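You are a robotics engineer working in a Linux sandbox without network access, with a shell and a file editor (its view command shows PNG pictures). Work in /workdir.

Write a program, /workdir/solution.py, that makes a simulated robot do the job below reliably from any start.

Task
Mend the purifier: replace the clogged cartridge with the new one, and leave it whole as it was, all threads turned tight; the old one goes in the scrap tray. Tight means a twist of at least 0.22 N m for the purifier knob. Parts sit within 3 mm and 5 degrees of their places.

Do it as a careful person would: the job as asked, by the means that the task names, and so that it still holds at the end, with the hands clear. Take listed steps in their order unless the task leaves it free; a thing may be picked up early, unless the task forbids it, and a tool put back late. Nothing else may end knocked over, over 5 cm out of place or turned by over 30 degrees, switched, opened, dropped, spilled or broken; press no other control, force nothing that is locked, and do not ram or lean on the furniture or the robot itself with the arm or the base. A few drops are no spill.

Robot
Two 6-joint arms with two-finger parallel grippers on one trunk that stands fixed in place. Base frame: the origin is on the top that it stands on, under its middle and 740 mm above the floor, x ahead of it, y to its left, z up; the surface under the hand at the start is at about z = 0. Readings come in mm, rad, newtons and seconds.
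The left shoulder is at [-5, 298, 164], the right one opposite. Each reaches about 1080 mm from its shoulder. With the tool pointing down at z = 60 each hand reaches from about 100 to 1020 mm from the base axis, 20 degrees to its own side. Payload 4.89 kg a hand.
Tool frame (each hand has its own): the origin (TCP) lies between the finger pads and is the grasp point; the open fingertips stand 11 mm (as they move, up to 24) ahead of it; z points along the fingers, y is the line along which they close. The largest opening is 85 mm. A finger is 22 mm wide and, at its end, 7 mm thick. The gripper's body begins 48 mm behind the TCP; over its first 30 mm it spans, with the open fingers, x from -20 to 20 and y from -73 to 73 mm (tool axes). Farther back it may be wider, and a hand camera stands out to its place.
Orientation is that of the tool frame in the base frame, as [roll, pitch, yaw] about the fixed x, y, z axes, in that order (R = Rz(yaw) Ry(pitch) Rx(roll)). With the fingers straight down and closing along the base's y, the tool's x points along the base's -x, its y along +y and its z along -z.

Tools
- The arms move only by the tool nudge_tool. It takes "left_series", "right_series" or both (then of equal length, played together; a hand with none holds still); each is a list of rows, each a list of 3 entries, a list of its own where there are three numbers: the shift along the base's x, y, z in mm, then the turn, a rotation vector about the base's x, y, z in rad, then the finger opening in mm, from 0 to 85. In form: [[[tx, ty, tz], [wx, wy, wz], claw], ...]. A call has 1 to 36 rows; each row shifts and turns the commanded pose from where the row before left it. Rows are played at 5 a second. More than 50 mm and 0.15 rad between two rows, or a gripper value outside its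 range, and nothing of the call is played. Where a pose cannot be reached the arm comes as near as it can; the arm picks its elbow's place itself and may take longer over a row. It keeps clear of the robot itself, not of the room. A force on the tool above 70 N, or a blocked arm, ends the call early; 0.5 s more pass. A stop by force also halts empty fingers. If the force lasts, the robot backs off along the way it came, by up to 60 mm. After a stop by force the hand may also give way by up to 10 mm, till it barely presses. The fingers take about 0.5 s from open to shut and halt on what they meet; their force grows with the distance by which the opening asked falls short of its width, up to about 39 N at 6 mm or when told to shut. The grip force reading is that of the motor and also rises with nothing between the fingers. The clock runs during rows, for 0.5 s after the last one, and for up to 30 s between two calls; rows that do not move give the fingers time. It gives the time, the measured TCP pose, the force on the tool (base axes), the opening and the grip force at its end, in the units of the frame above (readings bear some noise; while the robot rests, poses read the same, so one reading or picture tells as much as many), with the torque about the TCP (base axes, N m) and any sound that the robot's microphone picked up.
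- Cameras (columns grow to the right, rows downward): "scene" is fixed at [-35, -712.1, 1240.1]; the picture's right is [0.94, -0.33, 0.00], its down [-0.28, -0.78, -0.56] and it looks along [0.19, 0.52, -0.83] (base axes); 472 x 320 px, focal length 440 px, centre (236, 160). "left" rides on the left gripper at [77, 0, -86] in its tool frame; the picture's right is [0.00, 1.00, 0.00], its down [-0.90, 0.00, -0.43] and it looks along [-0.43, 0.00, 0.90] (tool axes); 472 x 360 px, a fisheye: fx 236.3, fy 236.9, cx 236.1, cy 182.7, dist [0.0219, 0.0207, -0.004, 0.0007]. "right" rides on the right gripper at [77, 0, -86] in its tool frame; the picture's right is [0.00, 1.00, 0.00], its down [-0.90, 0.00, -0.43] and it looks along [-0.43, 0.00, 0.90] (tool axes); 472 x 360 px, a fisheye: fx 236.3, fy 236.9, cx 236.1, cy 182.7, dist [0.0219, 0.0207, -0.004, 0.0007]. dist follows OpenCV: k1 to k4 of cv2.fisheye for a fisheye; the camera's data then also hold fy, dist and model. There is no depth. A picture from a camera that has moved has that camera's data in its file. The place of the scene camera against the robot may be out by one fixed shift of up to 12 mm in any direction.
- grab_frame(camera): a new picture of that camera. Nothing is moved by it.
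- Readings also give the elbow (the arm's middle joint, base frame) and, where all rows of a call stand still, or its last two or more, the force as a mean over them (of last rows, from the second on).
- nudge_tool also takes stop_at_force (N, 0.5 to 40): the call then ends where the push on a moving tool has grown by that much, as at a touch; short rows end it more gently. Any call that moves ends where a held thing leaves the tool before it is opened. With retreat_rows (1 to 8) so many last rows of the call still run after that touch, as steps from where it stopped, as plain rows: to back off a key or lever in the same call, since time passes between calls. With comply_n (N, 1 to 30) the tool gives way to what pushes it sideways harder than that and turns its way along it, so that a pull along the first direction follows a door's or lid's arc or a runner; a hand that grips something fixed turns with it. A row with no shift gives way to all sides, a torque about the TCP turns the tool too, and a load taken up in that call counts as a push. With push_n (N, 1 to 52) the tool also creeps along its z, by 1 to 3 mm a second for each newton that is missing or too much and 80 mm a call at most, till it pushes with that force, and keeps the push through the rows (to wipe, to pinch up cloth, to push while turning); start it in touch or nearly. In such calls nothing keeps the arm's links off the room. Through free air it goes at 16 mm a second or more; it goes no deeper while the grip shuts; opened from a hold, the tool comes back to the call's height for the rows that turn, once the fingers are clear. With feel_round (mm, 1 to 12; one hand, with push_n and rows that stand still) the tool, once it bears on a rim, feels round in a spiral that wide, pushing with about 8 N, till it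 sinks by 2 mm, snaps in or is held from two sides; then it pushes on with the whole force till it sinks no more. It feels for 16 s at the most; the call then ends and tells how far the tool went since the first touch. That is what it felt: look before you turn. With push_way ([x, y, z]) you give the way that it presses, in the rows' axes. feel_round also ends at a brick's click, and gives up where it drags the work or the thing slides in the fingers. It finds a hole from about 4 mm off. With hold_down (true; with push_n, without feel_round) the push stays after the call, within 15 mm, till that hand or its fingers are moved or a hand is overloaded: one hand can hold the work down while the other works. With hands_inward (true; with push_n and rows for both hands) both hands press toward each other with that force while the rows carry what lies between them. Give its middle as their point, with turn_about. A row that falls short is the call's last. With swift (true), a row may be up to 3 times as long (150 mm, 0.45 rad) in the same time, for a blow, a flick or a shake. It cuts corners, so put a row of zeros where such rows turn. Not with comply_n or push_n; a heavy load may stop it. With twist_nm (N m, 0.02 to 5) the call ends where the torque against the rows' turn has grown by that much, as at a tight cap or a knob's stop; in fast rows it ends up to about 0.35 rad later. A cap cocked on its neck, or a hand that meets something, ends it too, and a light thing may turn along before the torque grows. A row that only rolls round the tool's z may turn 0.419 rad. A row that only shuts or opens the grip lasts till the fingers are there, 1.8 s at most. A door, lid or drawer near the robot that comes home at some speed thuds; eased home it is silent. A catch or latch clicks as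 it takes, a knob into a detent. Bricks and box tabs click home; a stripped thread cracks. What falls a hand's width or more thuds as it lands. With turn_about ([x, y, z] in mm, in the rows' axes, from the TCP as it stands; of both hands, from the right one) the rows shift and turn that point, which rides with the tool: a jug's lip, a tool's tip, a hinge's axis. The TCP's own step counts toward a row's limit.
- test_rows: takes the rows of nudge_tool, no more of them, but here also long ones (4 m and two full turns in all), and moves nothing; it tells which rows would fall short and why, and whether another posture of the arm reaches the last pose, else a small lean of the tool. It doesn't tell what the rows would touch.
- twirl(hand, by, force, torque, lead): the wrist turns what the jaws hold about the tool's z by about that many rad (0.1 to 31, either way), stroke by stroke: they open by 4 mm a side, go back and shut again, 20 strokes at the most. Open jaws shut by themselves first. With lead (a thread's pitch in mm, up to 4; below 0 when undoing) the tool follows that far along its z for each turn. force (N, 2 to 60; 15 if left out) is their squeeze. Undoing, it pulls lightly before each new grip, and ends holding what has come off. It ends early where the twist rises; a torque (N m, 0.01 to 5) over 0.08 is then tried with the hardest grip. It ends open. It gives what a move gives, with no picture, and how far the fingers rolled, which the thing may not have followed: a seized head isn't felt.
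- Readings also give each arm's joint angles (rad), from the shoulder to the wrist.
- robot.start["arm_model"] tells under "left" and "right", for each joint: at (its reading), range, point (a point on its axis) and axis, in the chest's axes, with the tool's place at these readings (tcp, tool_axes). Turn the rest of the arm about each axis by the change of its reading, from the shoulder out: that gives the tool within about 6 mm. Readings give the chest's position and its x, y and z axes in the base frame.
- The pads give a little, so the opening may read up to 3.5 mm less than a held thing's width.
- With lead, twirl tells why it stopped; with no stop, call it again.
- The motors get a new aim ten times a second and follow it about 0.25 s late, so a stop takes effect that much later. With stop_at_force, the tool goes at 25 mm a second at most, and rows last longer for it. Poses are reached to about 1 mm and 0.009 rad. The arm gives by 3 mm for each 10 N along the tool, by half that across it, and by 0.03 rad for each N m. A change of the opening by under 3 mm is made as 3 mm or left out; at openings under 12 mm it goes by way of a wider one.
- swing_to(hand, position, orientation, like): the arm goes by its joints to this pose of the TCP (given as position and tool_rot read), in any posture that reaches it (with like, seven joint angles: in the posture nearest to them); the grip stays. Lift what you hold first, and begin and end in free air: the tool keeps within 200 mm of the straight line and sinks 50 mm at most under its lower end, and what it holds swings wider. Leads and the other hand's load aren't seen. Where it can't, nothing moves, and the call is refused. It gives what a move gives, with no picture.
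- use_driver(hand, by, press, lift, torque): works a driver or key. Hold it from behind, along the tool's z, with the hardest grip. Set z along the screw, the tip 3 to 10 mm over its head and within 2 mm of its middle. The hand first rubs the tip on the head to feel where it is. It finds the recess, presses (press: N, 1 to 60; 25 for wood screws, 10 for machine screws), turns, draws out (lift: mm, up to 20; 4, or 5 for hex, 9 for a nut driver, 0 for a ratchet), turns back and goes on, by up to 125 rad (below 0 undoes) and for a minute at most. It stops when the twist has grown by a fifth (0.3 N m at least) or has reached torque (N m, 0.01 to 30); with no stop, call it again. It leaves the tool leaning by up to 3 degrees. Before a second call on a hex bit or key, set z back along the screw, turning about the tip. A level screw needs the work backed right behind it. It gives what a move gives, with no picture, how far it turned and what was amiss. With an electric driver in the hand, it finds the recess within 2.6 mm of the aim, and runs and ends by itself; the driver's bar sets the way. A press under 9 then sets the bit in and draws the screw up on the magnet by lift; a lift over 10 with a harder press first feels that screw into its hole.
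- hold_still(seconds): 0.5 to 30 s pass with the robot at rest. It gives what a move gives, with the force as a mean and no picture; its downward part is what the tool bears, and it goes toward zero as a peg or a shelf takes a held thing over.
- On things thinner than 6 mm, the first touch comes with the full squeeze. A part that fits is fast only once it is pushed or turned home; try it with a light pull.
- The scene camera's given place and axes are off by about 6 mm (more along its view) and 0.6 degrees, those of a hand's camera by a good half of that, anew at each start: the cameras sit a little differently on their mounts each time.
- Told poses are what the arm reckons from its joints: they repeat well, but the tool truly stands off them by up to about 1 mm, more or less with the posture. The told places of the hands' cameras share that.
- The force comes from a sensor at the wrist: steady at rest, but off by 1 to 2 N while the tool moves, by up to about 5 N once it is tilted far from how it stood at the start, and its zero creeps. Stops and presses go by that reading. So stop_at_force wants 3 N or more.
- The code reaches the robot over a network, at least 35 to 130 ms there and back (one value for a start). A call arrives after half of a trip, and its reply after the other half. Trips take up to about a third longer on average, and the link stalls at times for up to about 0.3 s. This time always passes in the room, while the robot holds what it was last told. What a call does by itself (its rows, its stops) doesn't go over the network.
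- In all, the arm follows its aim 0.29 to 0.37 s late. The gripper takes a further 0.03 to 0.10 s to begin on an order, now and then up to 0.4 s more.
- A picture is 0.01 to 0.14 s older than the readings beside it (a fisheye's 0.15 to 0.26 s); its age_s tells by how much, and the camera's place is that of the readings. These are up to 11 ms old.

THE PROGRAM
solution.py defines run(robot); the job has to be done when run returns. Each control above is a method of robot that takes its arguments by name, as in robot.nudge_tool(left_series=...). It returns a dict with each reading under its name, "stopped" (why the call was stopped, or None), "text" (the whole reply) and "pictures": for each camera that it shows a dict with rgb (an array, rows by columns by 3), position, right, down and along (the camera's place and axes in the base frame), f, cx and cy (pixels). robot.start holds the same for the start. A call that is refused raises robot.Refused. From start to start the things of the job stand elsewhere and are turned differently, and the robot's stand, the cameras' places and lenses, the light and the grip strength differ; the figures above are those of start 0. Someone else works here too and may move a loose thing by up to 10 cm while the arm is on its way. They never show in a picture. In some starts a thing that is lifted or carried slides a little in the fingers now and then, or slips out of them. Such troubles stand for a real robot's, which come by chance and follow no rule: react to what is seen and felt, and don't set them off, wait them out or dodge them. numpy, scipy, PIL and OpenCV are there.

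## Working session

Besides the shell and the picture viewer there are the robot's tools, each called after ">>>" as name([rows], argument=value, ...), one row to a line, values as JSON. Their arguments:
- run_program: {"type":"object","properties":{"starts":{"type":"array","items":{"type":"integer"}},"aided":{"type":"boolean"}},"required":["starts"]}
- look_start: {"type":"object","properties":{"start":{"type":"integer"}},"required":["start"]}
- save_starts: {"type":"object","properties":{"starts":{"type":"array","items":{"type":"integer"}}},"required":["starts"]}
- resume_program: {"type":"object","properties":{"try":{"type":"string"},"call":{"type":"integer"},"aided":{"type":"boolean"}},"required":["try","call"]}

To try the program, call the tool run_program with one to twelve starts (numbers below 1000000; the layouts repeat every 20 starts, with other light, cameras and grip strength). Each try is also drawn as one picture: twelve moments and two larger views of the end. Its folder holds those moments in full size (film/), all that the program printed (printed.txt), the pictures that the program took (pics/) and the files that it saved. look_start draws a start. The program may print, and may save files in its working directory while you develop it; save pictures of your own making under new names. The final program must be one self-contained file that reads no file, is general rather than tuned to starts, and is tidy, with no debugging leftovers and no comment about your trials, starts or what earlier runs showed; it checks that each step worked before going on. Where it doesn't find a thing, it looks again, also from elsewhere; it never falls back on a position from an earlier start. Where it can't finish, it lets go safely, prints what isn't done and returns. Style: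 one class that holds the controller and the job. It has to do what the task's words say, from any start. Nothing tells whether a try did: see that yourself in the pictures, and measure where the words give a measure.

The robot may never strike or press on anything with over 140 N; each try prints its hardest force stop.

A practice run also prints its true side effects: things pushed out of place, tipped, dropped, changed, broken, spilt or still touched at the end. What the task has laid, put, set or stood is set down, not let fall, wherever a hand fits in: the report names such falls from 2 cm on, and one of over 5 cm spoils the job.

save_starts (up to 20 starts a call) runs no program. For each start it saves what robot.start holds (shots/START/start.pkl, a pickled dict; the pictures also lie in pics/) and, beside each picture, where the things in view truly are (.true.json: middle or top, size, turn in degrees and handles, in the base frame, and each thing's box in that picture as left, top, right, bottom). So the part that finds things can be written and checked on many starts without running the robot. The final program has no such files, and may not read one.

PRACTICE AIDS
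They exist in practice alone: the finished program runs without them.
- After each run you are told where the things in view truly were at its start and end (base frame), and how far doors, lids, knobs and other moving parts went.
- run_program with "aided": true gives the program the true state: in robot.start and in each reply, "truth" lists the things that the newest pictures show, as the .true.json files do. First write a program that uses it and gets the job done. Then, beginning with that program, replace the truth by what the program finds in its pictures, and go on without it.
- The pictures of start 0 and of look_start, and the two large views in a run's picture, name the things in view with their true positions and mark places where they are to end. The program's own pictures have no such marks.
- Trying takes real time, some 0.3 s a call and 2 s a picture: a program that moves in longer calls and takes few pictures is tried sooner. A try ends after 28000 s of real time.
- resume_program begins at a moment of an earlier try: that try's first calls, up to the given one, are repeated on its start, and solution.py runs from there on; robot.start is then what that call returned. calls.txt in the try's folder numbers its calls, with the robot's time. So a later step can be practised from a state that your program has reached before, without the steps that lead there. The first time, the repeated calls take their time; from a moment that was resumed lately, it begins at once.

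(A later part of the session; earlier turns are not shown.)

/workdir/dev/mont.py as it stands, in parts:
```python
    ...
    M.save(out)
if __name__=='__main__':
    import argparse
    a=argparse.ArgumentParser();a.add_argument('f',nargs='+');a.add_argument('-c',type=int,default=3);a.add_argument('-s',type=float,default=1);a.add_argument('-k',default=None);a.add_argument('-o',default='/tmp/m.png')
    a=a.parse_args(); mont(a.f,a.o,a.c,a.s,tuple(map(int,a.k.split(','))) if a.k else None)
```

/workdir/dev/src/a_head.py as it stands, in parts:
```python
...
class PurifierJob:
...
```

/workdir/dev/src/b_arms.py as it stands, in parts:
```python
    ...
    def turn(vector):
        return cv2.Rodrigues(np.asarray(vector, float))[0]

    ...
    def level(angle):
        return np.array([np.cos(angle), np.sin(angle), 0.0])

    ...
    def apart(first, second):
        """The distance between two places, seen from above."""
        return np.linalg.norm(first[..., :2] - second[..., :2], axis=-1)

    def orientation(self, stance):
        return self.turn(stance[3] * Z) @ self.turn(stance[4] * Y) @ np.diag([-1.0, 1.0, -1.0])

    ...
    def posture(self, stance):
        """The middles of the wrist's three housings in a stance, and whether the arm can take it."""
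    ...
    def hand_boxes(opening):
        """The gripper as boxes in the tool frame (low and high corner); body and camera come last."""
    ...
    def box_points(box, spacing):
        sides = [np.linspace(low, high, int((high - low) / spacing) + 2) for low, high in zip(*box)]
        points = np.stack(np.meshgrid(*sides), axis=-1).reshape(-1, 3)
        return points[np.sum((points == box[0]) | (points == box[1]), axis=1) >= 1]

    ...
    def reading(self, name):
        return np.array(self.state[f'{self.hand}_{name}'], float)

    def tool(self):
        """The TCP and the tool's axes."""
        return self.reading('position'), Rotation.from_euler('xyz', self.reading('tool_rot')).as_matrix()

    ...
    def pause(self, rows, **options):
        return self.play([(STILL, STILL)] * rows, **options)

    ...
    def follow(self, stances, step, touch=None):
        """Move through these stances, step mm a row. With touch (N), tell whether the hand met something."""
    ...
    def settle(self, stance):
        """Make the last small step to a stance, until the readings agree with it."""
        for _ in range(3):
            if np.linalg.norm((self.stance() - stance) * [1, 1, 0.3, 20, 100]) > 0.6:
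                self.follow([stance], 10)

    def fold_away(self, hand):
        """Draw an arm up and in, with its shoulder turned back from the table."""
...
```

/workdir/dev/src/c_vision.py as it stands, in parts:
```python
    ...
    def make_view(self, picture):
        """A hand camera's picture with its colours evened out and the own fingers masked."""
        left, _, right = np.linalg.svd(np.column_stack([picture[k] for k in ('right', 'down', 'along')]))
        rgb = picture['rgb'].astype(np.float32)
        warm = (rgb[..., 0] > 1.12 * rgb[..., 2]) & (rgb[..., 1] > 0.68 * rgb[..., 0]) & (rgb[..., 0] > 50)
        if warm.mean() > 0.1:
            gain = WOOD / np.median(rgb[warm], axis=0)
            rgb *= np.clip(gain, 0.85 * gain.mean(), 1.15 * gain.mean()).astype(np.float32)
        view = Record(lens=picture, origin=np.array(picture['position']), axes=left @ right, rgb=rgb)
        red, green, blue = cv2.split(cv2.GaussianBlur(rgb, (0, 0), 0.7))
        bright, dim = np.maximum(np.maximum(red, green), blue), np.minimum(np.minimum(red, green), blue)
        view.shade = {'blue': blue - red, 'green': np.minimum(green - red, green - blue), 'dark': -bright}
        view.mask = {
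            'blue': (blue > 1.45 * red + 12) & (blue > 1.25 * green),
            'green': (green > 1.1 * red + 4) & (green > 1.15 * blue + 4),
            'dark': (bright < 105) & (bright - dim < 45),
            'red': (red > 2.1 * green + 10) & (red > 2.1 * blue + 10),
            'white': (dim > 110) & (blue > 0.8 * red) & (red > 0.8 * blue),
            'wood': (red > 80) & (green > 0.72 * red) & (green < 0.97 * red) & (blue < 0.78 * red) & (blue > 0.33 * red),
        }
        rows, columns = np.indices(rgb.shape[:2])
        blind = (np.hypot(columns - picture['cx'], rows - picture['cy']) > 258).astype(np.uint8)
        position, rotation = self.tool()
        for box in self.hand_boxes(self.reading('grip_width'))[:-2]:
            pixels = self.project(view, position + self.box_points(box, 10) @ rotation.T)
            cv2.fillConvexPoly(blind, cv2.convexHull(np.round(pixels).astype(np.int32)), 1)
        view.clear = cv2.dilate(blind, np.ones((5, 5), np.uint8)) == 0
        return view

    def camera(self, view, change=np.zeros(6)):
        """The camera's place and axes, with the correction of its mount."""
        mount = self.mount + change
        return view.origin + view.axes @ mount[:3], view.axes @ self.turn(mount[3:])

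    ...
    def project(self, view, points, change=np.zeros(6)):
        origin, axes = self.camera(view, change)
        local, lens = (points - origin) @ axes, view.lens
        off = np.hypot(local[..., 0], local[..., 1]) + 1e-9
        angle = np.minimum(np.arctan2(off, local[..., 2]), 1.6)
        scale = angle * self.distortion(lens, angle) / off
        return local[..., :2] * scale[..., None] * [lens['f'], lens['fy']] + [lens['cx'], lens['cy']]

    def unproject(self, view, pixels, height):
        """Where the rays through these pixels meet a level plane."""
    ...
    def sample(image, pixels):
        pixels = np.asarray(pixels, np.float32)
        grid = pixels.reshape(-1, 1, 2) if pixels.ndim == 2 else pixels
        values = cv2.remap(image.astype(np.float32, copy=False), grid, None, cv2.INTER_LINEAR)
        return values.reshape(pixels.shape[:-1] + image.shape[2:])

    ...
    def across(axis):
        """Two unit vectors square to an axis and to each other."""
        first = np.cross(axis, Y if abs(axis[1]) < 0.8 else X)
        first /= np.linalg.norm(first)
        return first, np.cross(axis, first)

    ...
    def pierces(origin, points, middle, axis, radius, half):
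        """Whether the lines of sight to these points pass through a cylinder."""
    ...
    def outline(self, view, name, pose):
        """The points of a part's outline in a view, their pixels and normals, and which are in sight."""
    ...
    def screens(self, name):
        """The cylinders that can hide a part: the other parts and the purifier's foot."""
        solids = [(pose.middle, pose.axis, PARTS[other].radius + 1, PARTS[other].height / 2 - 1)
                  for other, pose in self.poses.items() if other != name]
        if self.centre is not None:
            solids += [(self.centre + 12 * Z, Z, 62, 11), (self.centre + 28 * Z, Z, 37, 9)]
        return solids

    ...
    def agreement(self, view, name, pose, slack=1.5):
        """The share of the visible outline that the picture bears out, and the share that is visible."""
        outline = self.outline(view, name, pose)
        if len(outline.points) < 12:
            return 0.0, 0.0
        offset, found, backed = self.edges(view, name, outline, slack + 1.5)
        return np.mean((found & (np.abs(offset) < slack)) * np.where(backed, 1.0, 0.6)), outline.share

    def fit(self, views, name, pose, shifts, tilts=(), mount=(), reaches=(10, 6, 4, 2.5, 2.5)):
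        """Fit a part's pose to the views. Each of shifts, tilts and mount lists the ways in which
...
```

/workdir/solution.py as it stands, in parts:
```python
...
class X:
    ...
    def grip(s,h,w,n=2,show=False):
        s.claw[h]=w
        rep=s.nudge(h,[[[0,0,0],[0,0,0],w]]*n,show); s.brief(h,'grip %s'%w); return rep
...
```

```bash
cd /workdir && python3 - <<'E'
s=open('/workdir/dev/src/c_vision.py').read()
s=s.replace("""        view.shade = {'blue': blue - red, 'green': np.minimum(green - red, green - blue), 'dark': -bright}
""","""        view.shade = {'blue': blue - red, 'green': np.minimum(green - red, green - blue), 'dark': -bright,
                      'olive': green - 1.4 * red}
""")
s=s.replace("""            'green': (green > 1.1 * red + 4) & (green > 1.15 * blue + 4),
""","""            'green': (green > 1.3 * red + 4) & (green > 1.2 * blue + 4) & (blue > 0.8 * red),
            'olive': (green > 1.05 * red + 2) & (green > 1.5 * blue + 4) & (blue < 0.8 * red),
            'brown': (red > 1.1 * green) & (red < 2.2 * green) & (blue < 0.38 * red),
""")
s=s.replace("(blue < 0.78 * red) & (blue > 0.33 * red)","(blue < 0.78 * red) & (blue > 0.38 * red)")
open('/workdir/dev/src/c_vision.py','w').write(s)
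E
cat > dev/src/d_finding.py <<'E'
    # ------------------------------------------------------------------ finding the parts

    def look(self):
        """Take a picture once the hand is at rest."""
        self.pause(1)
        return self.make_view(self.robot.grab_frame(camera=self.hand)['pictures'][self.hand])

    def seated(self, name):
        return Record(middle=self.centre + PARTS[name].seat * Z, axis=Z)

    def on_rod(self, pose):
        return self.apart(pose.middle, self.centre) < 8 and pose.axis[2] > 0.95

    def refine(self, views, name, pose):
        """Fit a pose within the freedom that its way of resting leaves."""
        if self.on_rod(pose):
            return self.fit(views, name, pose, [0.3 * X, 0.3 * Y, 8 * Z])
        if abs(pose.axis[2]) > 0.95:
            return self.fit(views, name, pose, [20 * X, 20 * Y])
        return self.fit(views, name, pose, [20 * X, 20 * Y, 2 * Z], [0.4 * Z, 0.05 * np.cross(pose.axis, Z)])

    def filled(self, view, name, pose):
        """The share of a part's body that shows its colours, of what is in sight."""
        part, origin = PARTS[name], self.camera(view)[0]
        side = np.cross(pose.axis, pose.middle - origin)
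        side *= part.radius / (np.linalg.norm(side) + 1e-6)
        points = np.array([pose.middle + along * part.height * pose.axis + off * side
                           for along in np.linspace(-0.4, 0.4, 7) for off in (-0.7, -0.35, 0.35, 0.7)])
        pixels = self.project(view, points)
        seen = self.sample(view.clear, pixels) > 0.99
        for solid in self.screens(name):
            seen &= ~self.pierces(origin, points, *solid)
        return self.sample(view.mask[part.colour] | view.mask[part.body], pixels)[seen].sum() / max(seen.sum(), 1)

    def guesses(self, view, name):
        """Poses that could account for the patches of a part's colour in a view."""
        part = PARTS[name]
        cap = (part.height / 2 - 3) * (len(part.shapes) - 1)
        _, _, patches, pixels = cv2.connectedComponentsWithStats((view.mask[part.colour] & view.clear).astype(np.uint8))
        poses = [Record(middle=self.seated(name).middle + lift * Z, axis=Z) for lift in (0, 11)]
        for pixel in pixels[1:][patches[1:, cv2.CC_STAT_AREA] > 25]:
            place = self.unproject(view, pixel, part.height / 2 + cap) - cap * Z
            poses.append(Record(middle=place + TRAY.floor * self.in_tray(place) * Z, axis=Z))
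            place = self.unproject(view, pixel, part.radius)
            for angle in np.arange(16 if cap else 8) * np.pi / 8:
                poses.append(Record(middle=place - cap * self.level(angle), axis=self.level(angle)))
        return [pose for pose in poses if self.is_open(pose.middle) and self.filled(view, name, pose) > 0.5]

    def merit(self, view, name, pose):
        """How well a view bears out a pose, from 0 to 1; None where too little of the part is in sight."""
        score, share = self.agreement(view, name, pose)
        return score * min(1.0, 1.4 * self.filled(view, name, pose)) if share > 0.35 else None

    def detect(self, view, name):
        """The pose of a part that a view bears out best, if it shows the part."""
        best, least = None, 0.45
        for guess in self.guesses(view, name):
            pose = self.refine([view], name, guess)
            merit = self.merit(view, name, pose) or 0.0
            if merit > least:
                best, least = pose, merit
        return best

    def track(self, view, name):
        """Bring a part's pose up to date; tell whether the view shows it."""
        if name in self.poses:
            pose = self.refine([view], name, self.poses[name])
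            merit = self.merit(view, name, pose)
            if merit is None:
                return False
            if merit > 0.55:
                self.poses[name] = pose
                return True
        pose = self.detect(view, name)
        if pose:
            self.poses[name] = pose
        return pose is not None

    def observe(self):
        """Look, and follow up the parts that may have moved. Gives the view and the parts it shows."""
        view = self.look()
        if self.held:
            self.track_held(view)
        self.table |= self.top_view([view], 'wood', 0) > 0.5
        return view, [name for name in PARTS if not (self.held and self.held.name == name) and self.track(view, name)]

    def held_pose(self, stance=None):
        position, rotation = self.tool() if stance is None else (stance[:3], self.orientation(stance))
        return Record(middle=position + rotation @ self.held.middle, axis=rotation @ self.held.axis)

    def hold(self, name, pose):
        """Note how a part lies between the fingers, which centre it."""
        position, rotation = self.tool()
        middle, axis = (pose.middle - position) @ rotation * [1, 0, 1], pose.axis @ rotation * [1, 0, 1]
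        self.held = Record(name=name, middle=middle, axis=axis / np.linalg.norm(axis))
        self.poses.pop(name, None)

    def track_held(self, view):
        """See whether the held part has slid in the fingers."""
        name, known = self.held.name, self.held_pose()
        ahead, between, forward = self.tool()[1].T
        poses = [self.fit([view], name, Record(middle=known.middle - slide * Z, axis=known.axis),
                          [2 * ahead, 2 * forward, 0.5 * between], [0.03 * between]) for slide in (0, 4, 8)]
        self.hold(name, max(poses, key=lambda pose: self.agreement(view, name, pose)[0]))

    def lookouts(self, first):
        """Stances high over the table from which to search, beginning with those near a place."""
        places = np.array([first[:2]] + [(x, y) for x in (220, 430) for y in (-330, -110, 110, 300)])
        for place in places[np.argsort(self.apart(places, first))]:
            for swing in (0, 1.6, -1.6):
                stance = np.r_[place, 340, self.heading(place) + swing, 0]
                if self.posture(stance)[1]:
                    yield stance

    def search(self, name, near):
        """Look from one place after another until a part is seen."""
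        self.poses.pop(name, None)
        for stance in self.lookouts(near):
            self.travel(stance)
            if name in self.observe()[1]:
                return
        raise LookupError(f'the {name} is nowhere to be seen')

    def find_purifier(self):
        """Find the purifier by its housing. Views from all round give its axis and the camera's mount."""
        previous = None
        for stance in self.lookouts(np.array([220.0, -110.0])):
            self.travel(stance)
            view = self.look()
            _, _, patches, pixels = cv2.connectedComponentsWithStats((view.mask['blue'] & view.clear).astype(np.uint8))
            poses = [self.fit([view], HOUSING, Record(middle=self.unproject(view, pixel, PARTS[HOUSING].seat), axis=Z),
                              [20 * X, 20 * Y]) for pixel in pixels[1:][patches[1:, cv2.CC_STAT_AREA] > 150]]
            pose = max(poses, key=lambda pose: self.merit(view, HOUSING, pose) or 0, default=None)
            if pose and (self.merit(view, HOUSING, pose) or 0) > 0.4:
                if previous and self.apart(previous.middle, pose.middle) < 15:
                    break
                previous = pose
        else:
            raise LookupError('the purifier is nowhere to be seen')
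        self.centre = pose.middle * [1, 1, 0]
        self.poses = {name: self.seated(name) for name in (KNOB, HOUSING, OLD)}
        views = []
        for height, swing in ((340, 1.6), (210, 1.6), (210, -1.6), (340, -1.6), (340, 0), (210, 0)):
            self.follow([np.r_[self.centre[:2], height, self.heading(self.centre) + swing, 0]], 45)
            views.append(self.look())
        for _ in range(2):
            pose = self.fit(views, HOUSING, pose, [20 * X, 20 * Y], mount=np.diag([4, 4, 4, 0.008, 0.008, 0.008]))
            self.centre = pose.middle * [1, 1, 0]
            self.poses = {name: self.seated(name) for name in (KNOB, HOUSING, OLD)}
        return views

E
cat > dev/src/e_maps.py <<'E'
    # ------------------------------------------------------------------ maps of the table

    def top_view(self, views, colour, height):
        """Where on a level plane any of the views shows a colour."""
        points = np.dstack([GRID, np.full(GRID.shape[:2], height)])
        return np.max([self.sample(view.mask[colour] & view.clear, self.project(view, points)) for view in views], axis=0)

    def match(self, picture, boxes, angles):
        """The place and turn at which rectangles (low corner, high corner, weight) best fit a top view."""
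        steps = np.arange(-56, 57) * CELL
        offsets = np.stack(np.meshgrid(steps, steps, indexing='ij'), axis=-1)
        best = Record(score=-np.inf)
        for angle in angles:
            axes = self.turn(angle * Z)[:2, :2]
            areas = [(np.all((offsets @ axes > low) & (offsets @ axes < high), axis=-1), weight) for low, high, weight in boxes]
            scores = cv2.filter2D(picture, -1, sum(weight * area / area.sum() for area, weight in areas))
            if scores.max() > best.score:
                best = Record(score=scores.max(), place=GRID.reshape(-1, 2)[scores.argmax()], axes=axes)
        return best

    def find_tray(self, views):
        red = self.top_view(views, 'red', TRAY.rim / 2) - self.top_view(views, 'wood', TRAY.rim / 2)
        tray = self.match(red, [(-TRAY.half, TRAY.half, 1)], np.radians(np.arange(0, 180, 6)))
        if tray.score > 0.4:
            self.tray = tray
        return tray.score > 0.4

    def find_leaflet(self, views):
        """The leaflet faces the robot: paper behind its foot, bare table in front."""
        paper = self.top_view(views, 'white', 0) - self.top_view(views, 'wood', 0)
        leaflet = self.match(paper, [((0, -LEAFLET.half), (50, LEAFLET.half), 1), ((-30, -LEAFLET.half), (0, LEAFLET.half), -1)],
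                             np.radians(np.arange(-45, 46, 3)))
        if leaflet.score > 0.9:
            self.leaflet = leaflet

    def find_spout(self, views):
        """The spout rises from the white block that stands out from the purifier's foot."""
        def white(angle):
            points = self.centre + 22 * Z + np.arange(72, 96, 4)[:, None] * self.level(angle)
            return sum(self.sample(view.mask['white'] & view.clear, self.project(view, points)).sum() for view in views)
        self.spout = max(np.radians(np.arange(0, 360, 3)),
                         key=lambda angle: white(angle - 0.06) + white(angle + 0.06) - white(angle - 0.4) - white(angle + 0.4))

    def in_tray(self, place, margin=0):
        return bool(self.tray) and np.all(np.abs((place[:2] - self.tray.place) @ self.tray.axes) < TRAY.half - margin)

    def is_open(self, place):
        """Whether a part could be here, rather than in the robot's feet or behind the pictures on the leaflet."""
        if self.leaflet:
            depth, along = (place[:2] - self.leaflet.place) @ self.leaflet.axes
            if depth > 0 and abs(along) < LEAFLET.half + 0.6 * depth:
                return False
        feet = np.array([MAST[0][:2], *self.bases.values()])
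        return self.apart(feet, place).min() > 75 and self.apart(place, self.centre) < 600

    def columns(self, without):
        """All that stands on the table, as upright columns (x, y, radius, top)."""
        columns = list(MAST)
        for hand, base in self.bases.items():
            columns.append((*base, 75, 900))
            if hand != self.hand:
                angle = SIDES[hand] * (self.state[f'{hand}_joint angles'][0] + np.pi / 2)
                columns.append((*(base + 140 * self.level(-angle)[:2]), 85, 900))
        if self.spout is not None:
            axes = self.turn(self.spout * Z)[:2, :2]
            columns += [(*(self.centre[:2] + axes @ (x, y)), radius, top) for x, y, radius, top in PURIFIER]
        if self.tray:
            rim = [corner * TRAY.half for along in np.linspace(-1, 1, 26) for side in (-1, 1)
                   for corner in (np.array([along, side]), np.array([side, along]))]
            columns += [(*(self.tray.place + self.tray.axes @ point), 3, TRAY.rim) for point in rim]
        if self.leaflet:
            columns += [(*(self.leaflet.place + self.leaflet.axes @ (depth, along)), 12, LEAFLET.height * (depth + 12) / LEAFLET.depth)
                        for depth in range(8, LEAFLET.depth, 16) for along in range(-LEAFLET.half, LEAFLET.half + 1, 15)]
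        for name, pose in self.poses.items():
            part, lean = PARTS[name], np.hypot(*pose.axis[:2])
            if name != without:
                reach = max(part.height / 2 - 0.7 * part.radius * lean, 0)
                for x, y, z in pose.middle + np.linspace(-reach, reach, 7)[:, None] * pose.axis:
                    columns.append((x, y, part.radius, z + part.radius * lean))
        return columns

    def terrain(self, margin, without=None):
        """The height of what stands on each cell, with a margin round it."""
        heights = np.zeros(GRID.shape[:2], np.float32)
        for x, y, radius, top in sorted(self.columns(without), key=lambda column: column[3]):
            row, column = np.round(16 * ([x, y] - GRID[0, 0]) / CELL).astype(int)
            cv2.circle(heights, (int(column), int(row)), int(16 * (radius + margin) / CELL), float(top + margin), -1, shift=4)
        return heights

    @staticmethod
    def lookup(grid, points):
        cells = np.clip(np.round((points[..., :2] - GRID[0, 0]) / CELL).astype(int), 0, np.array(grid.shape) - 1)
        return grid[cells[..., 0], cells[..., 1]]

    def free_spot(self, name):
        """A patch of bare table, near the purifier, with room round it for the hand."""
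        terrain = self.terrain(0)

        def room(free):
            return CELL * cv2.distanceTransform(free.astype(np.uint8), cv2.DIST_L2, 5)
        bare = cv2.morphologyEx(self.table.astype(np.uint8), cv2.MORPH_CLOSE, np.ones((3, 3), np.uint8)) > 0
        merit = (np.minimum(room(bare & (terrain == 0)), PARTS[name].radius + 55) + 0.6 * np.minimum(room(terrain < 60), 115)
                 - 0.15 * self.apart(GRID, self.centre))
        out = self.apart(GRID, self.bases[self.hand])
        return GRID.reshape(-1, 2)[np.where((out > 280) & (out < 780), merit, -np.inf).argmax()]

E
cat > dev/src/f_handling.py <<'E'
    # ------------------------------------------------------------------ ways over the table

    def hand_points(self, opening):
        """Points all over the gripper and what it holds, in the tool frame."""
        points = [self.box_points(box, 14) for box in self.hand_boxes(opening)]
        if self.held:
            part, (first, second) = PARTS[self.held.name], self.across(self.held.axis)
            points.append([self.held.middle + along * part.height * self.held.axis + part.radius * out * (x * first + y * second)
                           for along in np.linspace(-0.5, 0.5, 7) for out in (0.5, 1)
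                           for x, y, _ in map(self.level, np.arange(12) * np.pi / 6)])
        return np.vstack(points)

    def headroom(self, terrain, stance, points):
        """How far the hand and the wrist could sink from a stance before they meet the terrain."""
        ball = 55 * np.array([X, -X, Y, -Y, -Z])
        points = np.vstack([stance[:3] + points @ self.orientation(stance).T, *(self.posture(stance)[0][:, None] + ball)])
        return np.min(points[:, 2] - self.lookup(terrain, points))

    def travel(self, goal):
        """Go to a stance clear of everything: high with an empty hand, and low with a part in it."""
        start, terrain, points = self.stance(), self.terrain(16), self.hand_points(self.reading('grip_width'))
        length, best, least = self.apart(start, goal), None, np.inf
        aside = np.r_[np.cross(goal[:3] - start[:3], Z) / max(length, 1), 0, 0]
        detours = [(0.5, 0)] + [(along, off) for off in (50, -50, 100, -100, 160, -160) for along in (0.25, 0.5, 0.75)]
        for along, off in detours:
            via = start + along * (goal - start) + off * aside
            path = np.vstack([np.linspace(first, second, int(max(self.apart(first, second) / 14, abs(second - first)[3:].max() / 0.11)) + 2)[skip:]
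                              for first, second, skip in ((start, via, 0), (via, goal, 1))])
            lowest = np.array([stance[2] - self.headroom(terrain, stance, points) + 12 for stance in path])
            way = np.r_[0, np.cumsum(self.apart(path[1:], path[:-1]) + 1)]
            gaps = np.maximum(np.abs(way[:, None] - way) - 15, 0)
            path[:, 2] = np.max(lowest - 1.5 * gaps, axis=1) if self.held else max(lowest.max(), goal[2], min(start[2], 190))
            cost = np.sum(np.gradient(way) * (path[:, 2] - lowest.min() + 60)) + 100 * np.abs(np.diff(path[:, 2])).sum()
            if cost < least and path[:, 2].max() < 450 and all(self.posture(stance)[1] for stance in path[1:-1:3]):
                best, least = path, cost
                if not self.held or length < 60:
                    break
        if best is None:
            raise RuntimeError('there is no free way for the hand')
        if self.held:
            best[:, 2] = np.maximum(best[:, 2], np.interp(np.arange(len(best)), [0, 4, len(best) - 5, len(best) - 1], [start[2], 0, 0, goal[2]]) if len(best) > 10 else min(start[2], goal[2]))
            self.follow([*best, goal], 25)
        else:
            self.follow([best[0], best[np.argmax(np.abs((best - start) @ aside))] if self.apart(best[len(best) // 2], (start + goal) / 2) > 20 else best[0], best[-1], goal], 45)

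    # ------------------------------------------------------------------ taking and setting down

    def choose_grip(self, name):
        """The stance and the opening with which a part is best taken."""
        part, pose = PARTS[name], self.poses[name]
        heading, present = self.heading(pose.middle), self.stance()
        choices = []
        for margin, play in ((14, 26), (8, 20), (3, 12)):
            terrain, opening = self.terrain(margin, without=name), min(2 * part.radius + play, 85)
            if self.on_rod(pose):
                terrain *= 0
            points = self.hand_points(opening)
            for yaw in heading + np.arange(-10, 11) * np.pi / 12:
                stance = np.r_[pose.middle + part.hold * Z, yaw, 0]
                if self.posture(stance)[1] and self.headroom(terrain, stance, points) > 0:
                    choices.append((abs(yaw - heading) + 0.5 * abs(yaw - present[3]), stance, opening))
            if choices:
                return min(choices, key=lambda choice: choice[0])[1:]
        raise RuntimeError(f'the hand cannot get at the {name}')

    def back(self, stance, distance):
        """A stance drawn back along the tool."""
        return stance - np.r_[distance * self.orientation(stance)[:, 2], 0, 0]

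    def approach(self, name):
        """Bring the open hand over a part until a look from there agrees with the planned grip."""
        for _ in range(6):
            if name not in self.poses:
                self.search(name, self.stance())
            planned = self.poses[name]
            stance, opening = self.choose_grip(name)
            self.grip(opening)
            self.travel(self.back(stance, max(65, 140 - stance[2])))
            if name not in self.observe()[1]:
                del self.poses[name]
            elif self.apart(planned.middle, self.poses[name].middle) < 6:
                return stance + np.r_[self.poses[name].middle - planned.middle, 0, 0]
        raise RuntimeError(f'the {name} is not where it seemed to be')

    def reach_for(self, name):
        """Put the open fingers round a part."""
        stance, planned = self.approach(name), self.poses[name]
        self.follow([self.back(stance, 50)], 25)
        if self.follow([stance], 5, touch=7):
            raise RuntimeError(f'the fingers met something on the way to the {name}')
        if not self.track(self.look(), name) or self.apart(planned.middle, self.poses[name].middle) > 8:
            raise RuntimeError(f'the {name} is no longer between the fingers')
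        self.settle(stance + np.r_[(self.poses[name].middle - planned.middle) * [1, 1, 0], 0, 0])

    def take(self, name):
        """Pick a part up; from the purifier, it is unscrewed or drawn off the rod."""
        part = PARTS[name]
        self.reach_for(name)
        pose = self.poses[name]
        offset = pose.middle - self.tool()[0]
        if name == KNOB and self.on_rod(pose):
            self.unscrew()
        self.grip(0)
        if abs(self.reading('grip_width') - 2 * part.radius + 1) > 4:
            raise RuntimeError(f'the fingers did not close on the {name}')
        self.hold(name, Record(middle=self.tool()[0] + offset, axis=pose.axis))
        foot = self.held_pose().middle[2] - part.height / 2
        self.follow([self.stance() + RISE * (max(ROD_TOP - foot, 0) + 14 if self.on_rod(pose) else 12)], 12)
        self.observe()

    def stance_for(self, place, yaw):
        """The stance that holds the part upright with its middle at a place."""
        stance = np.r_[STILL, yaw, np.arctan2(self.held.axis[0], -self.held.axis[2])]
        return stance + np.r_[place - self.held_pose(stance).middle, 0, 0]

    def let_go(self):
        """Open the fingers and draw back; the part's pose is then checked by eye."""
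        name, pose = self.held.name, self.held_pose()
        self.held = None
        self.poses[name] = pose
        self.grip(2 * PARTS[name].radius + 20)
        self.follow([self.back(self.stance(), 70)], 20)
        if name not in self.observe()[1]:
            del self.poses[name]
            raise RuntimeError(f'the {name} did not stay where it was put')

    def set_down(self, spot, floor=0):
        """Stand the held part on a spot, lowering it until the table bears it."""
        name = self.held.name
        place = np.r_[spot, floor + PARTS[name].height / 2]
        terrain, points = self.terrain(10), self.hand_points(2 * PARTS[name].radius + 20)
        present = self.stance()
        stances = [self.stance_for(place, self.heading(spot) + swing * np.pi / 12) for swing in range(-10, 11)]
        stance = min(stances, key=lambda stance: abs(stance[3] - present[3]) + 10 * (not self.posture(stance)[1])
                     - min(self.headroom(terrain, stance + 3 * RISE, points), 0))
        self.travel(stance + 14 * RISE)
        self.observe()
        stance = self.stance_for(place, stance[3])
        if not self.follow([stance + 8 * RISE, stance - 14 * RISE], 3, touch=4):
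            raise RuntimeError(f'the {name} did not come to rest')
        if self.stance()[2] > stance[2] + 6:
            raise RuntimeError(f'something is in the way of the {name}')
        self.let_go()

E
cat > dev/src/g_job.py <<'E'
    # ------------------------------------------------------------------ the purifier

    def twirl(self, by, **options):
        self.state = self.robot.twirl(hand=self.hand, by=by, force=30, lead=float(np.sign(by) * PITCH), **options)
        self.claw = float(self.reading('grip_width'))
        return self.state['stopped'] or ''

    def unscrew(self):
        for _ in range(6):
            if 'come off' in self.twirl(-31):
                return
        raise RuntimeError('the knob does not come off')

    def over_rod(self, swing=0):
        """Carry the held part to just over the rod and line it up; gives the stance that would seat it."""
        name, yaw = self.held.name, self.heading(self.centre) + swing
        hover = self.centre + (ROD_TOP + PARTS[name].height / 2 + 12) * Z
        self.travel(self.stance_for(hover + 16 * Z, yaw))
        for _ in range(3):
            self.settle(self.stance_for(hover, yaw))
            self.observe()
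            if self.apart(self.stance_for(hover, yaw), self.stance()) < 0.8:
                break
        return self.stance_for(self.seated(name).middle, yaw)

    def insert(self):
        """Slide the held cartridge or housing down the rod and press it home."""
        name, home = self.held.name, self.over_rod()
        for _ in range(4):
            self.follow([home + 22 * RISE, home - 8 * RISE] if self.stance()[2] > home[2] + 25 else [home - 8 * RISE], 5, touch=5)
            if self.stance()[2] < home[2] + 5:
                break
            self.pause(3, push_n=10, feel_round=5)
            home[:2] = self.stance()[:2]
        else:
            self.follow([self.stance() + RISE * (ROD_TOP + 20 - self.held_pose().middle[2] + PARTS[name].height / 2)], 12)
            raise RuntimeError(f'the {name} does not go onto its seat')
        self.pause(4, push_n=12)
        self.let_go()
        self.check_seated(name)

    def check_seated(self, name):
        pose = self.poses[name]
        if not self.on_rod(pose) or abs(pose.middle[2] - PARTS[name].seat) > 3:
            raise RuntimeError(f'the {name} does not sit in its place')

    def start_thread(self):
        """Set the held knob on the rod and turn it until a light pull shows that the thread holds it."""
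        home = self.over_rod(2.2)
        if not self.follow([home], 3, touch=4):
            raise RuntimeError('the knob did not meet the rod')
        self.play([(STILL, -0.25 * Z)] * 16, push_n=5, twist_nm=0.2)
        resting = self.stance()
        if not self.follow([resting + 10 * RISE], 2, touch=8):
            raise RuntimeError('the knob did not catch its thread')
        self.follow([resting + RISE], 2)
        self.poses[KNOB], self.held = self.held_pose(), None

    def tighten(self):
        for _ in range(6):
            if 'twist' in self.twirl(31, torque=TWIST):
                break
        else:
            raise RuntimeError('the knob does not come tight')
        self.follow([self.stance() + 65 * RISE], 20)
        self.poses[KNOB] = self.seated(KNOB)
        self.observe()
        self.check_seated(KNOB)

    # ------------------------------------------------------------------ the steps of the job

    def survey(self):
        self.fold_away('right')
        views = self.find_purifier()
        self.table |= self.top_view(views, 'wood', 0) > 0.5
        self.find_spout(views)
        self.find_leaflet(views)
        if not self.find_tray(views):
            self.search_tray()
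        if not any(self.track(view, NEW) for view in views[::-1]):
            self.search(NEW, self.centre)

    def search_tray(self):
        for stance in self.lookouts(self.tray.place if self.tray else self.centre):
            self.travel(stance)
            if self.find_tray([self.observe()[0]]):
                return
        raise LookupError('the scrap tray is nowhere to be seen')

    def set_aside(self, name):
        if not self.held:
            self.take(name)
        self.set_down(self.free_spot(name))

    def tray_spot(self):
        """The tray's middle, or as much farther from the arm's foot as the arm needs."""
        away = self.tray.place - self.bases[self.hand]
        return self.tray.place + away / np.linalg.norm(away) * np.clip(240 - np.linalg.norm(away), 0, 32)

    def scrap(self, name):
        if not self.held:
            self.take(name)
        self.set_down(self.tray_spot(), TRAY.floor)
        if not self.find_tray([self.look()]) or not self.in_tray(self.poses[name].middle, PARTS[name].radius):
            raise RuntimeError(f'the {name} is not in the tray')

    def put_in(self, name):
        if not self.held:
            self.take(name)
        self.insert()

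    def screw_on(self, name):
        if not self.held:
            self.take(name)
        self.start_thread()
        self.tighten()

    def clear_hand(self):
        """After a setback, rise from whatever the hand was at."""
        if not self.held:
            self.grip(max(self.reading('grip_width'), self.claw, 60))
        self.follow([self.back(self.stance(), 15 if self.held else 70)], 15)

    def attempt(self, step, name):
        for _ in range(5):
            try:
                return step(name)
            except RuntimeError as setback:
                print(f'{setback}; trying again')
                self.clear_hand()
        raise LookupError(f'five tries with the {name} came to nothing')

    def run(self):
        steps = [('take the knob off', self.set_aside, KNOB), ('take the housing off', self.set_aside, HOUSING),
                 ('scrap the clogged cartridge', self.scrap, OLD), ('fit the new cartridge', self.put_in, NEW),
                 ('put the housing back', self.put_in, HOUSING), ('screw the knob on', self.screw_on, KNOB)]
        try:
            self.survey()
            while steps:
                self.attempt(*steps[0][1:])
                steps.pop(0)
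            self.travel(np.r_[self.centre[:2], 340, self.heading(self.centre), 0])
            self.observe()
            print('The purifier is mended.')
        except (RuntimeError, LookupError, self.robot.Refused) as reason:
            print(f'Stopped, because {reason}. Not done: {", ".join(step[0] for step in steps)}.')
E
cat > dev/src/y_run.py <<'E'


def run(robot):
    PurifierJob(robot).run()
E
cat > dev/hook.py <<'E'


# ---------------------------------------------------------------------- development logging
import pickle, time, copy, traceback
np.set_printoptions(precision=1, suppress=True, linewidth=200)
NAMES = {'purifier knob': KNOB, 'purifier housing': HOUSING, 'clogged cartridge': OLD, 'new cartridge': NEW}


class Spy:
    def __init__(s, robot):
        s.r = robot; s.start = robot.start; s.Refused = robot.Refused; s.n = 0; s.truth = None; s.job = None; s.hook = None

    def __getattr__(s, name):
        f = getattr(s.r, name)

        def g(**k):
            if s.hook: k = s.hook(name, k) or k
            rep = f(**k); s.n += 1
            if name == 'grab_frame':
                s.truth = rep.get('truth'); s.pic = rep['pictures'][k['camera']]
            elif name != 'test_rows':
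                h = s.job.hand
                opts = {a: b for a, b in k.items() if 'series' not in a and a != 'hand'}
                if opts or rep['stopped']:
                    print('   #%d t%.0f' % (s.n, rep['time']), name, opts, np.array(rep[h + '_position']), 'F', rep[h + '_contact_force'], 'T', rep[h + '_ft_torque'][2], 'w', rep[h + '_grip_width'], rep.get('fingers rolled', ''), '|', rep['stopped'])
                for line in rep['text'].split('\n'):
                    if 'sound' in line or 'heard' in line: print('   #%d' % s.n, line)
            return rep
        return g


def true_pose(truth, name):
    for t in truth or []:
        if NAMES.get(t['name']) == name: return t


class DevJob(PurifierJob):
    def __init__(s, robot):
        spy = Spy(robot); spy.job = s; s.log = []
        super().__init__(spy)

    def look(s):
        v = super().look()
        s.log.append(dict(n=s.robot.n, pic=s.robot.pic, truth=s.robot.truth, state={k: x for k, x in s.state.items() if k not in ('pictures', 'text', 'arm_model', 'truth')},
                          job=copy.deepcopy({k: getattr(s, k) for k in ('hand', 'bases', 'mount', 'centre', 'spout', 'tray', 'leaflet', 'held', 'poses')})))
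        return v

    def report(s, view, name, pose, tag):
        t = true_pose(s.robot.truth, name)
        a = s.agreement(view, name, pose)
        txt = '%s %s %s ax %s agr %.2f/%.2f fill %.2f' % (tag, name, pose.middle, np.round(pose.axis * 100).astype(int), a[0], a[1], s.filled(view, name, pose))
        if t: txt += ' | err %s tilt %s' % (pose.middle - t['centre'], t['tilt'])
        print('     ' + txt)

    def observe(s, *a, **k):
        before = dict(s.poses)
        view, seen = super().observe(*a, **k)
        print('   #%d look %d t%.0f at' % (s.robot.n, len(s.log) - 1, s.state['time']), s.stance(), 'w', s.reading('grip_width'))
        if s.held:
            s.report(view, s.held.name, s.held_pose(), 'HELD %s' % s.held.middle)
        for n in PARTS:
            t = true_pose(s.robot.truth, n)
            if n in seen:
                p = s.poses[n]
                moved = n not in before or np.linalg.norm(before[n].middle - p.middle) > 5
                if moved or s.apart(p.middle, s.stance()) < 30 or (t and np.linalg.norm(p.middle - t['centre']) > 4): s.report(view, n, p, 'NEWPOSE' if moved else 'seen')
            elif t and not (s.held and s.held.name == n) and (n not in s.poses or np.linalg.norm(s.poses[n].middle - t['centre']) > 8):
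                print('     MISSED', n, t['centre'], t['tilt'])
        return view, seen

    def survey(s):
        super().survey()
        print('survey: centre', s.centre, 'mount', s.mount * [1, 1, 1, 1e3, 1e3, 1e3], 'spout', np.degrees(s.spout), 'new', s.poses[NEW].middle)
        for n in ('tray', 'leaflet'):
            r = getattr(s, n)
            print(n, r and (r.place, round(float(r.score), 2), round(float(np.degrees(np.arctan2(r.axes[1, 0], r.axes[0, 0]))))))

    def attempt(s, step, name):
        print('== STEP', step.__name__, name, 't', s.state['time'])
        return super().attempt(step, name)


def run(robot):
    job = DevJob(robot)
    t = time.process_time()
    try:
        job.run()
    finally:
        print('cpu', round(time.process_time() - t, 1), 'time', job.state['time'], 'calls', job.robot.n)
        pickle.dump(job.log, open('log.pkl', 'wb'))
E
cat > dev/build.sh <<'E'
#!/bin/bash
# usage: build.sh [dev [extra.py]]
cd /workdir
cat dev/src/[a-y]_*.py > solution.py
if [ "$1" = dev ]; then cat dev/hook.py >> solution.py; [ -n "$2" ] && cat "$2" >> solution.py; fi
python3 -m py_compile solution.py && rm -rf __pycache__ && wc -l solution.py
E
chmod +x dev/build.sh; dev/build.sh dev
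```

```text
1019 solution.py
```

>>> run_program(starts=[2], aided=true)

```text
start 2: the program ran to its end; ended at 339 s after 104 calls; force stops 0; side effects: none; picture: runs/009_start2/film.png
truly, at the start (base frame, mm): new cartridge middle [337.0, -324.0, 48.0], turned -69.0 degrees; purifier housing middle [235.0, -80.0, 78.0], turned -90.0 degrees; purifier knob middle [235.0, -80.0, 142.0], turned -90.0 degrees; scrap tray top [299.0, 278.0, 4.0], turned 90.0 degrees; purifier leaflet middle [514.0, 156.0, 133.0], turned -89.0 degrees; scrap tray middle [299.0, 278.0, 15.0], turned -90.0 degrees
truly, at the end (base frame, mm): new cartridge middle [337.0, -324.0, 48.0], turned -69.0 degrees; purifier housing middle [132.0, -184.0, 54.0], turned -89.0 degrees; purifier knob middle [311.0, 39.0, 10.0], turned 72.0 degrees; clogged cartridge middle [301.0, 271.0, 52.0], turned -98.0 degrees; scrap tray top [299.0, 278.0, 4.0], turned 90.0 degrees
  38. ] housing [ 133.  -185.1   67.8] ax [  1   0 100] agr 0.77/0.72 fill 0.96 | err [ 1.  -1.1 -0.2] tilt 0
     MISSED new cartridge [337.0, -324.0, 48.0] 0
   #64 t284 nudge_tool {'stop_at_force': 4} [ 131.9 -184.1   92. ] F [0.3, 0.5, -0.5] T 0.02 w 56.8  | stopped in row 8 (left hand): the force on the tool changed by as much as was asked; the commanded pose now lies on the row's line, as far along as the tool got
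   #68 look 17 t288 at [ 131.2 -184.3  162.    -1.    -0. ] w 78.4
     seen housing [ 131.7 -184.5   54. ] ax [  0   0 100] agr 0.81/1.00 fill 0.88 | err [-0.3 -0.5  0. ] tilt 0
     MISSED new cartridge [337.0, -324.0, 48.0] 0
== STEP scrap clogged cartridge t 288.4
   #72 look 18 t293 at [234.5 -80.  174.3  -1.    0. ] w 68.4
     seen clogged cartridge [234.4 -80.3  71.6] ax [  0   0 100] agr 1.00/0.50 fill 0.88 | err [-0.6 -0.3 -0.4] tilt 0
     MISSED new cartridge [337.0, -324.0, 48.0] 0
   #74 t297 nudge_tool {'stop_at_force': 7} [234.2 -80.7 109.4] F [-0.4, -0.1, -0.6] T 0.01 w 68.4  | None
   #83 look 20 t306 at [233.8 -79.4 239.3  -1.    0. ] w 41.2
     HELD [ 0.3 -0.  37. ] clogged cartridge [233.6 -78.9 202.3] ax [ -1   0 100] agr 0.64/0.56 fill 0.96 | err [-0.4  1.1  1.3] tilt 0
     MISSED new cartridge [337.0, -324.0, 48.0] 0
   #87 look 21 t316 at [300.4 270.6 102.7  -1.1   0. ] w 41.2
     HELD [ 0.4 -0.  36.9] clogged cartridge [300.  271.3  65.8] ax [  0   0 100] agr 0.63/0.56 fill 0.80 | err [0.  1.3 1.8] tilt 0
     MISSED new cartridge [337.0, -324.0, 48.0] 0
   #88 t319 nudge_tool {'stop_at_force': 4} [300.9 271.5  90. ] F [-0.4, 0.1, -0.5] T 0.02 w 41.2  | stopped in row 8 (left hand): the force on the tool changed by as much as was asked; the commanded pose now lies on the row's line, as far along as the tool got
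   #92 look 22 t323 at [300.4 270.5 159.7  -1.1   0. ] w 62.4
     seen clogged cartridge [299.7 271.2  53.1] ax [  0   0 100] agr 0.77/0.76 fill 0.88 | err [-1.3  0.2  1.1] tilt 0
     MISSED new cartridge [337.0, -324.0, 48.0] 0
== STEP put_in new cartridge t 323.7
the hand cannot get at the new cartridge; trying again
the hand cannot get at the new cartridge; trying again
the hand cannot get at the new cartridge; trying again
the hand cannot get at the new cartridge; trying again
the hand cannot get at the new cartridge; trying again
Stopped, because five tries with the new cartridge came to nothing. Not done: fit the new cartridge, put the housing back, screw the knob on.
cpu 3.1 time 339.3 calls 104
```

```bash
cd /workdir && head -50 runs/009_start2/printed.txt | cut -c1-260; cat > dev/off.py <<'E'
import sys,pickle,glob,copy,numpy as np,cv2
from PIL import Image
np.set_printoptions(precision=2,suppress=True,linewidth=200)
src=''.join(open(f).read() for f in sorted(glob.glob('/workdir/dev/src/[a-y]_*.py')))
exec(compile(src,'src','exec'))
NAMES = {'purifier knob': KNOB, 'purifier housing': HOUSING, 'clogged cartridge': OLD, 'new cartridge': NEW}
ST0=pickle.load(open('/workdir/shots/0/start.pkl','rb'))
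def load(run): return pickle.load(open(glob.glob(f'/workdir/runs/{int(run):03d}_*/log.pkl')[0],'rb'))
def job(e):
    j=PurifierJob(Record(start=ST0)); j.state=e['state']
    for k,v in copy.deepcopy(e['job']).items(): setattr(j,k,v)
    return j, j.make_view(e['pic'])
def truth(e): return {NAMES.get(t['name'],t['name']):t for t in e['truth'] or []}
def draw(j,v,items,s=2,crop=None,text=None):
    im=np.clip(v.rgb,0,255).astype(np.uint8); im=cv2.resize(im,None,fx=s,fy=s,interpolation=cv2.INTER_CUBIC)
    for n,p in items:
        o=j.outline(v,n,p)
        for u in o.pixels[::1 if s>1 else 3]: cv2.circle(im,tuple(int(c) for c in np.round((u+.5)*s-.5)),1 if s>1 else 0,(255,0,255),-1)
    if crop: im=im[int(crop[1]*s):int(crop[3]*s),int(crop[0]*s):int(crop[2]*s)].copy()
    if text: cv2.putText(im,text,(4,16),0,0.55,(0,255,255),2)
    return im
def sheet(ims,cols,out='/tmp/m.png'):
    H=max(i.shape[0] for i in ims);W=max(i.shape[1] for i in ims)
    M=np.zeros((H*((len(ims)+cols-1)//cols),W*cols,3),np.uint8)
    for k,i in enumerate(ims): M[k//cols*H:k//cols*H+i.shape[0],k%cols*W:k%cols*W+i.shape[1]]=i
    Image.fromarray(M).save(out)
def show(run,idx,cols=4,s=1,crop=None):
    L=load(run); ims=[]
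    for i in idx:
        if i>=len(L): break
        j,v=job(L[i]); items=list(j.poses.items())+([(j.held.name,j.held_pose())] if j.held else [])
        ims.append(draw(j,v,items,s,crop,f'{run}:{i}'))
    sheet(ims,cols)
if __name__=='__main__':
    show(sys.argv[1],eval(sys.argv[2]),*[eval(a) for a in sys.argv[3:]])
E
python3 dev/off.py 9 'range(12)'
```

```text
survey: centre [234.7 -81.1   0. ] mount [-2.7  0.   2.9  0.1 -0.4  1.4] spout 357.0 new [ 401.3 -428.8   23.3]
tray (array([300., 272.]), 0.76, 90)
leaflet (array([420., 152.]), 1.76, 0)
== STEP set_aside knob t 34.6
   #29 look 8 t40 at [234.4 -80.9 221.9  -1.   -0. ] w 62.4
     seen knob [234.8 -81.  143. ] ax [  0   0 100] agr 0.94/1.00 fill 1.00 | err [-0.2 -1.   1. ] tilt 0
     seen housing [234.7 -81.1  77.8] ax [  0   0 100] agr 0.77/0.53 fill 1.00 | err [-0.3 -1.1 -0.2] tilt 0
     MISSED new cartridge [337.0, -324.0, 48.0] 0
   #31 t44 nudge_tool {'stop_at_force': 7} [234.7 -81.5 157.6] F [0.4, 0.2, -0.8] T 0.01 w 62.4  | None
   #34 t115 twirl {'by': -31, 'force': 30, 'lead': -1.25} [235.4 -80.7 161.1] F [0.2, -0.5, -0.6] T -0.01 w 52.0 -15.184 | None
   #35 t180 twirl {'by': -31, 'force': 30, 'lead': -1.25} [235.2 -79.8 163.6] F [-0.5, -0.1, -0.7] T -0.02 w 52.4 -12.566 | None
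   #36 t244 twirl {'by': -31, 'force': 30, 'lead': -1.25} [235.3 -79.8 171.3] F [0.3, 0.0, -1.3] T -0.01 w 33.5 -12.566 | it has come off its thread and is still held
   #40 look 10 t247 at [235.1 -79.6 185.3   1.6   0. ] w 33.5
     HELD [ 0.3  0.  16.2] knob [235.1 -80.1 169.1] ax [  0   0 100] agr 0.91/0.60 fill 1.00 | err [ 0.1 -0.1  0.1] tilt 1
     seen housing [235.  -81.1  78.7] ax [  0   0 100] agr 0.48/0.61 fill 1.00 | err [ 0.  -1.1  0.7] tilt 0
     MISSED new cartridge [337.0, -324.0, 48.0] 0
   #43 look 11 t252 at [312.   40.6  40.7   1.7   0. ] w 33.5
     HELD [-0.5  0.  16.8] knob [312.   41.1  23.9] ax [  0   1 100] agr 0.86/0.60 fill 1.00 | err [ 1.   1.1 -0.1] tilt 1
     MISSED new cartridge [337.0, -324.0, 48.0] 0
   #44 t254 nudge_tool {'stop_at_force': 4} [311.6  39.1  26.5] F [0.2, 0.0, -0.1] T 0.01 w 33.5  | stopped in row 8 (left hand): the force on the tool changed by as much as was asked; the commanded pose now lies on the row's line, as far along as the tool got
   #48 look 12 t258 at [311.4  38.9  96.2   1.7   0. ] w 56.4
     seen knob [311.3  38.3   9.7] ax [  0   1 100] agr 1.00/1.00 fill 1.00 | err [ 0.3 -0.7 -0.3] tilt 0
     MISSED new cartridge [337.0, -324.0, 48.0] 0
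== STEP set_aside housing t 258.2
   #52 look 13 t267 at [235.8 -80.7 182.   -1.    0. ] w 84.4
     seen housing [234.8 -81.1  77.6] ax [  0   0 100] agr 0.85/0.75 fill 1.00 | err [-0.2 -1.1 -0.4] tilt 0
     MISSED new cartridge [337.0, -324.0, 48.0] 0
   #54 t271 nudge_tool {'stop_at_force': 7} [234.9 -81.1 115.2] F [0.0, 0.4, -1.1] T 0.01 w 84.4  | None
   #60 look 15 t277 at [234.8 -80.5 245.8  -1.   -0. ] w 56.8
     HELD [ 0.7 -0.  37.7] housing [234.6 -80.1 208.1] ax [  0   0 100] agr 0.56/0.72 fill 0.96 | err [ 0.6 -0.1  0.1] tilt 0
     MISSED new cartridge [337.0, -324.0, 48.0] 0
   #63 look 16 t282 at [ 133.1 -185.   105.8   -1.    -0. ] w 56.8
     HELD [ 0.1 -0.  38. ] housing [ 133.  -185.1   67.8] ax [  1   0 100] agr 0.77/0.72 fill 0.96 | err [ 1.  -1.1 -0.2] tilt 0
     MISSED new cartridge [337.0, -324.0, 48.0] 0
   #64 t284 nudge_tool {'stop_at_force': 4} [ 131.9 -184.1   92. ] F [0.3, 0.5, -0.5] T 0.02 w 56.8  | stopped in row 8 (left hand): the force on the tool changed by as much as was asked; the commanded pose now lies on the row's line, as far along as the tool 
   #68 look 17 t288 at [ 131.2 -184.3  162.    -1.    -0. ] w 78.4
     seen housing [ 131.7 -184.5   54. ] ax [  0   0 100] agr 0.81/1.00 fill 0.88 | err [-0.3 -0.5  0. ] tilt 0
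     MISSED new cartridge [337.0, -324.0, 48.0] 0
== STEP scrap clogged cartridge t 288.4
   #72 look 18 t293 at [234.5 -80.  174.3  -1.    0. ] w 68.4
     seen clogged cartridge [234.4 -80.3  71.6] ax [  0   0 100] agr 1.00/0.50 fill 0.88 | err [-0.6 -0.3 -0.4] tilt 0
     MISSED new cartridge [337.0, -324.0, 48.0] 0
   #74 t297 nudge_tool {'stop_at_force': 7} [234.2 -80.7 109.4] F [-0.4, -0.1, -0.6] T 0.01 w 68.4  | None
   #83 look 20 t306 at [233.8 -79.4 239.3  -1.    0. ] w 41.2
     HELD [ 0.3 -0.  37. ] clogged cartridge [233.6 -78.9 202.3] ax [ -1   0 100] agr 0.64/0.56 fill 0.96 | err [-0.4  1.1  1.3] tilt 0
     MISSED new cartridge [337.0, -324.0, 48.0] 0
   #87 look 21 t316 at [300.4 270.6 102.7  -1.1   0. ] w 41.2
     HELD [ 0.4 -0.  36.9] clogged cartridge [300.  271.3  65.8] ax [  0   0 100] agr 0.63/0.56 fill 0.80 | err [0.  1.3 1.8] tilt 0
     MISSED new cartridge [337.0, -324.0, 48.0] 0
   #88 t319 nudge_tool {'stop_at_force': 4} [300.9 271.5  90. ] F [-0.4, 0.1, -0.5] T 0.02 w 41.2  | stopped in row 8 (left hand): the force on the tool changed by as much as was asked; the commanded pose now lies on the row's line, as far along as the tool go
```

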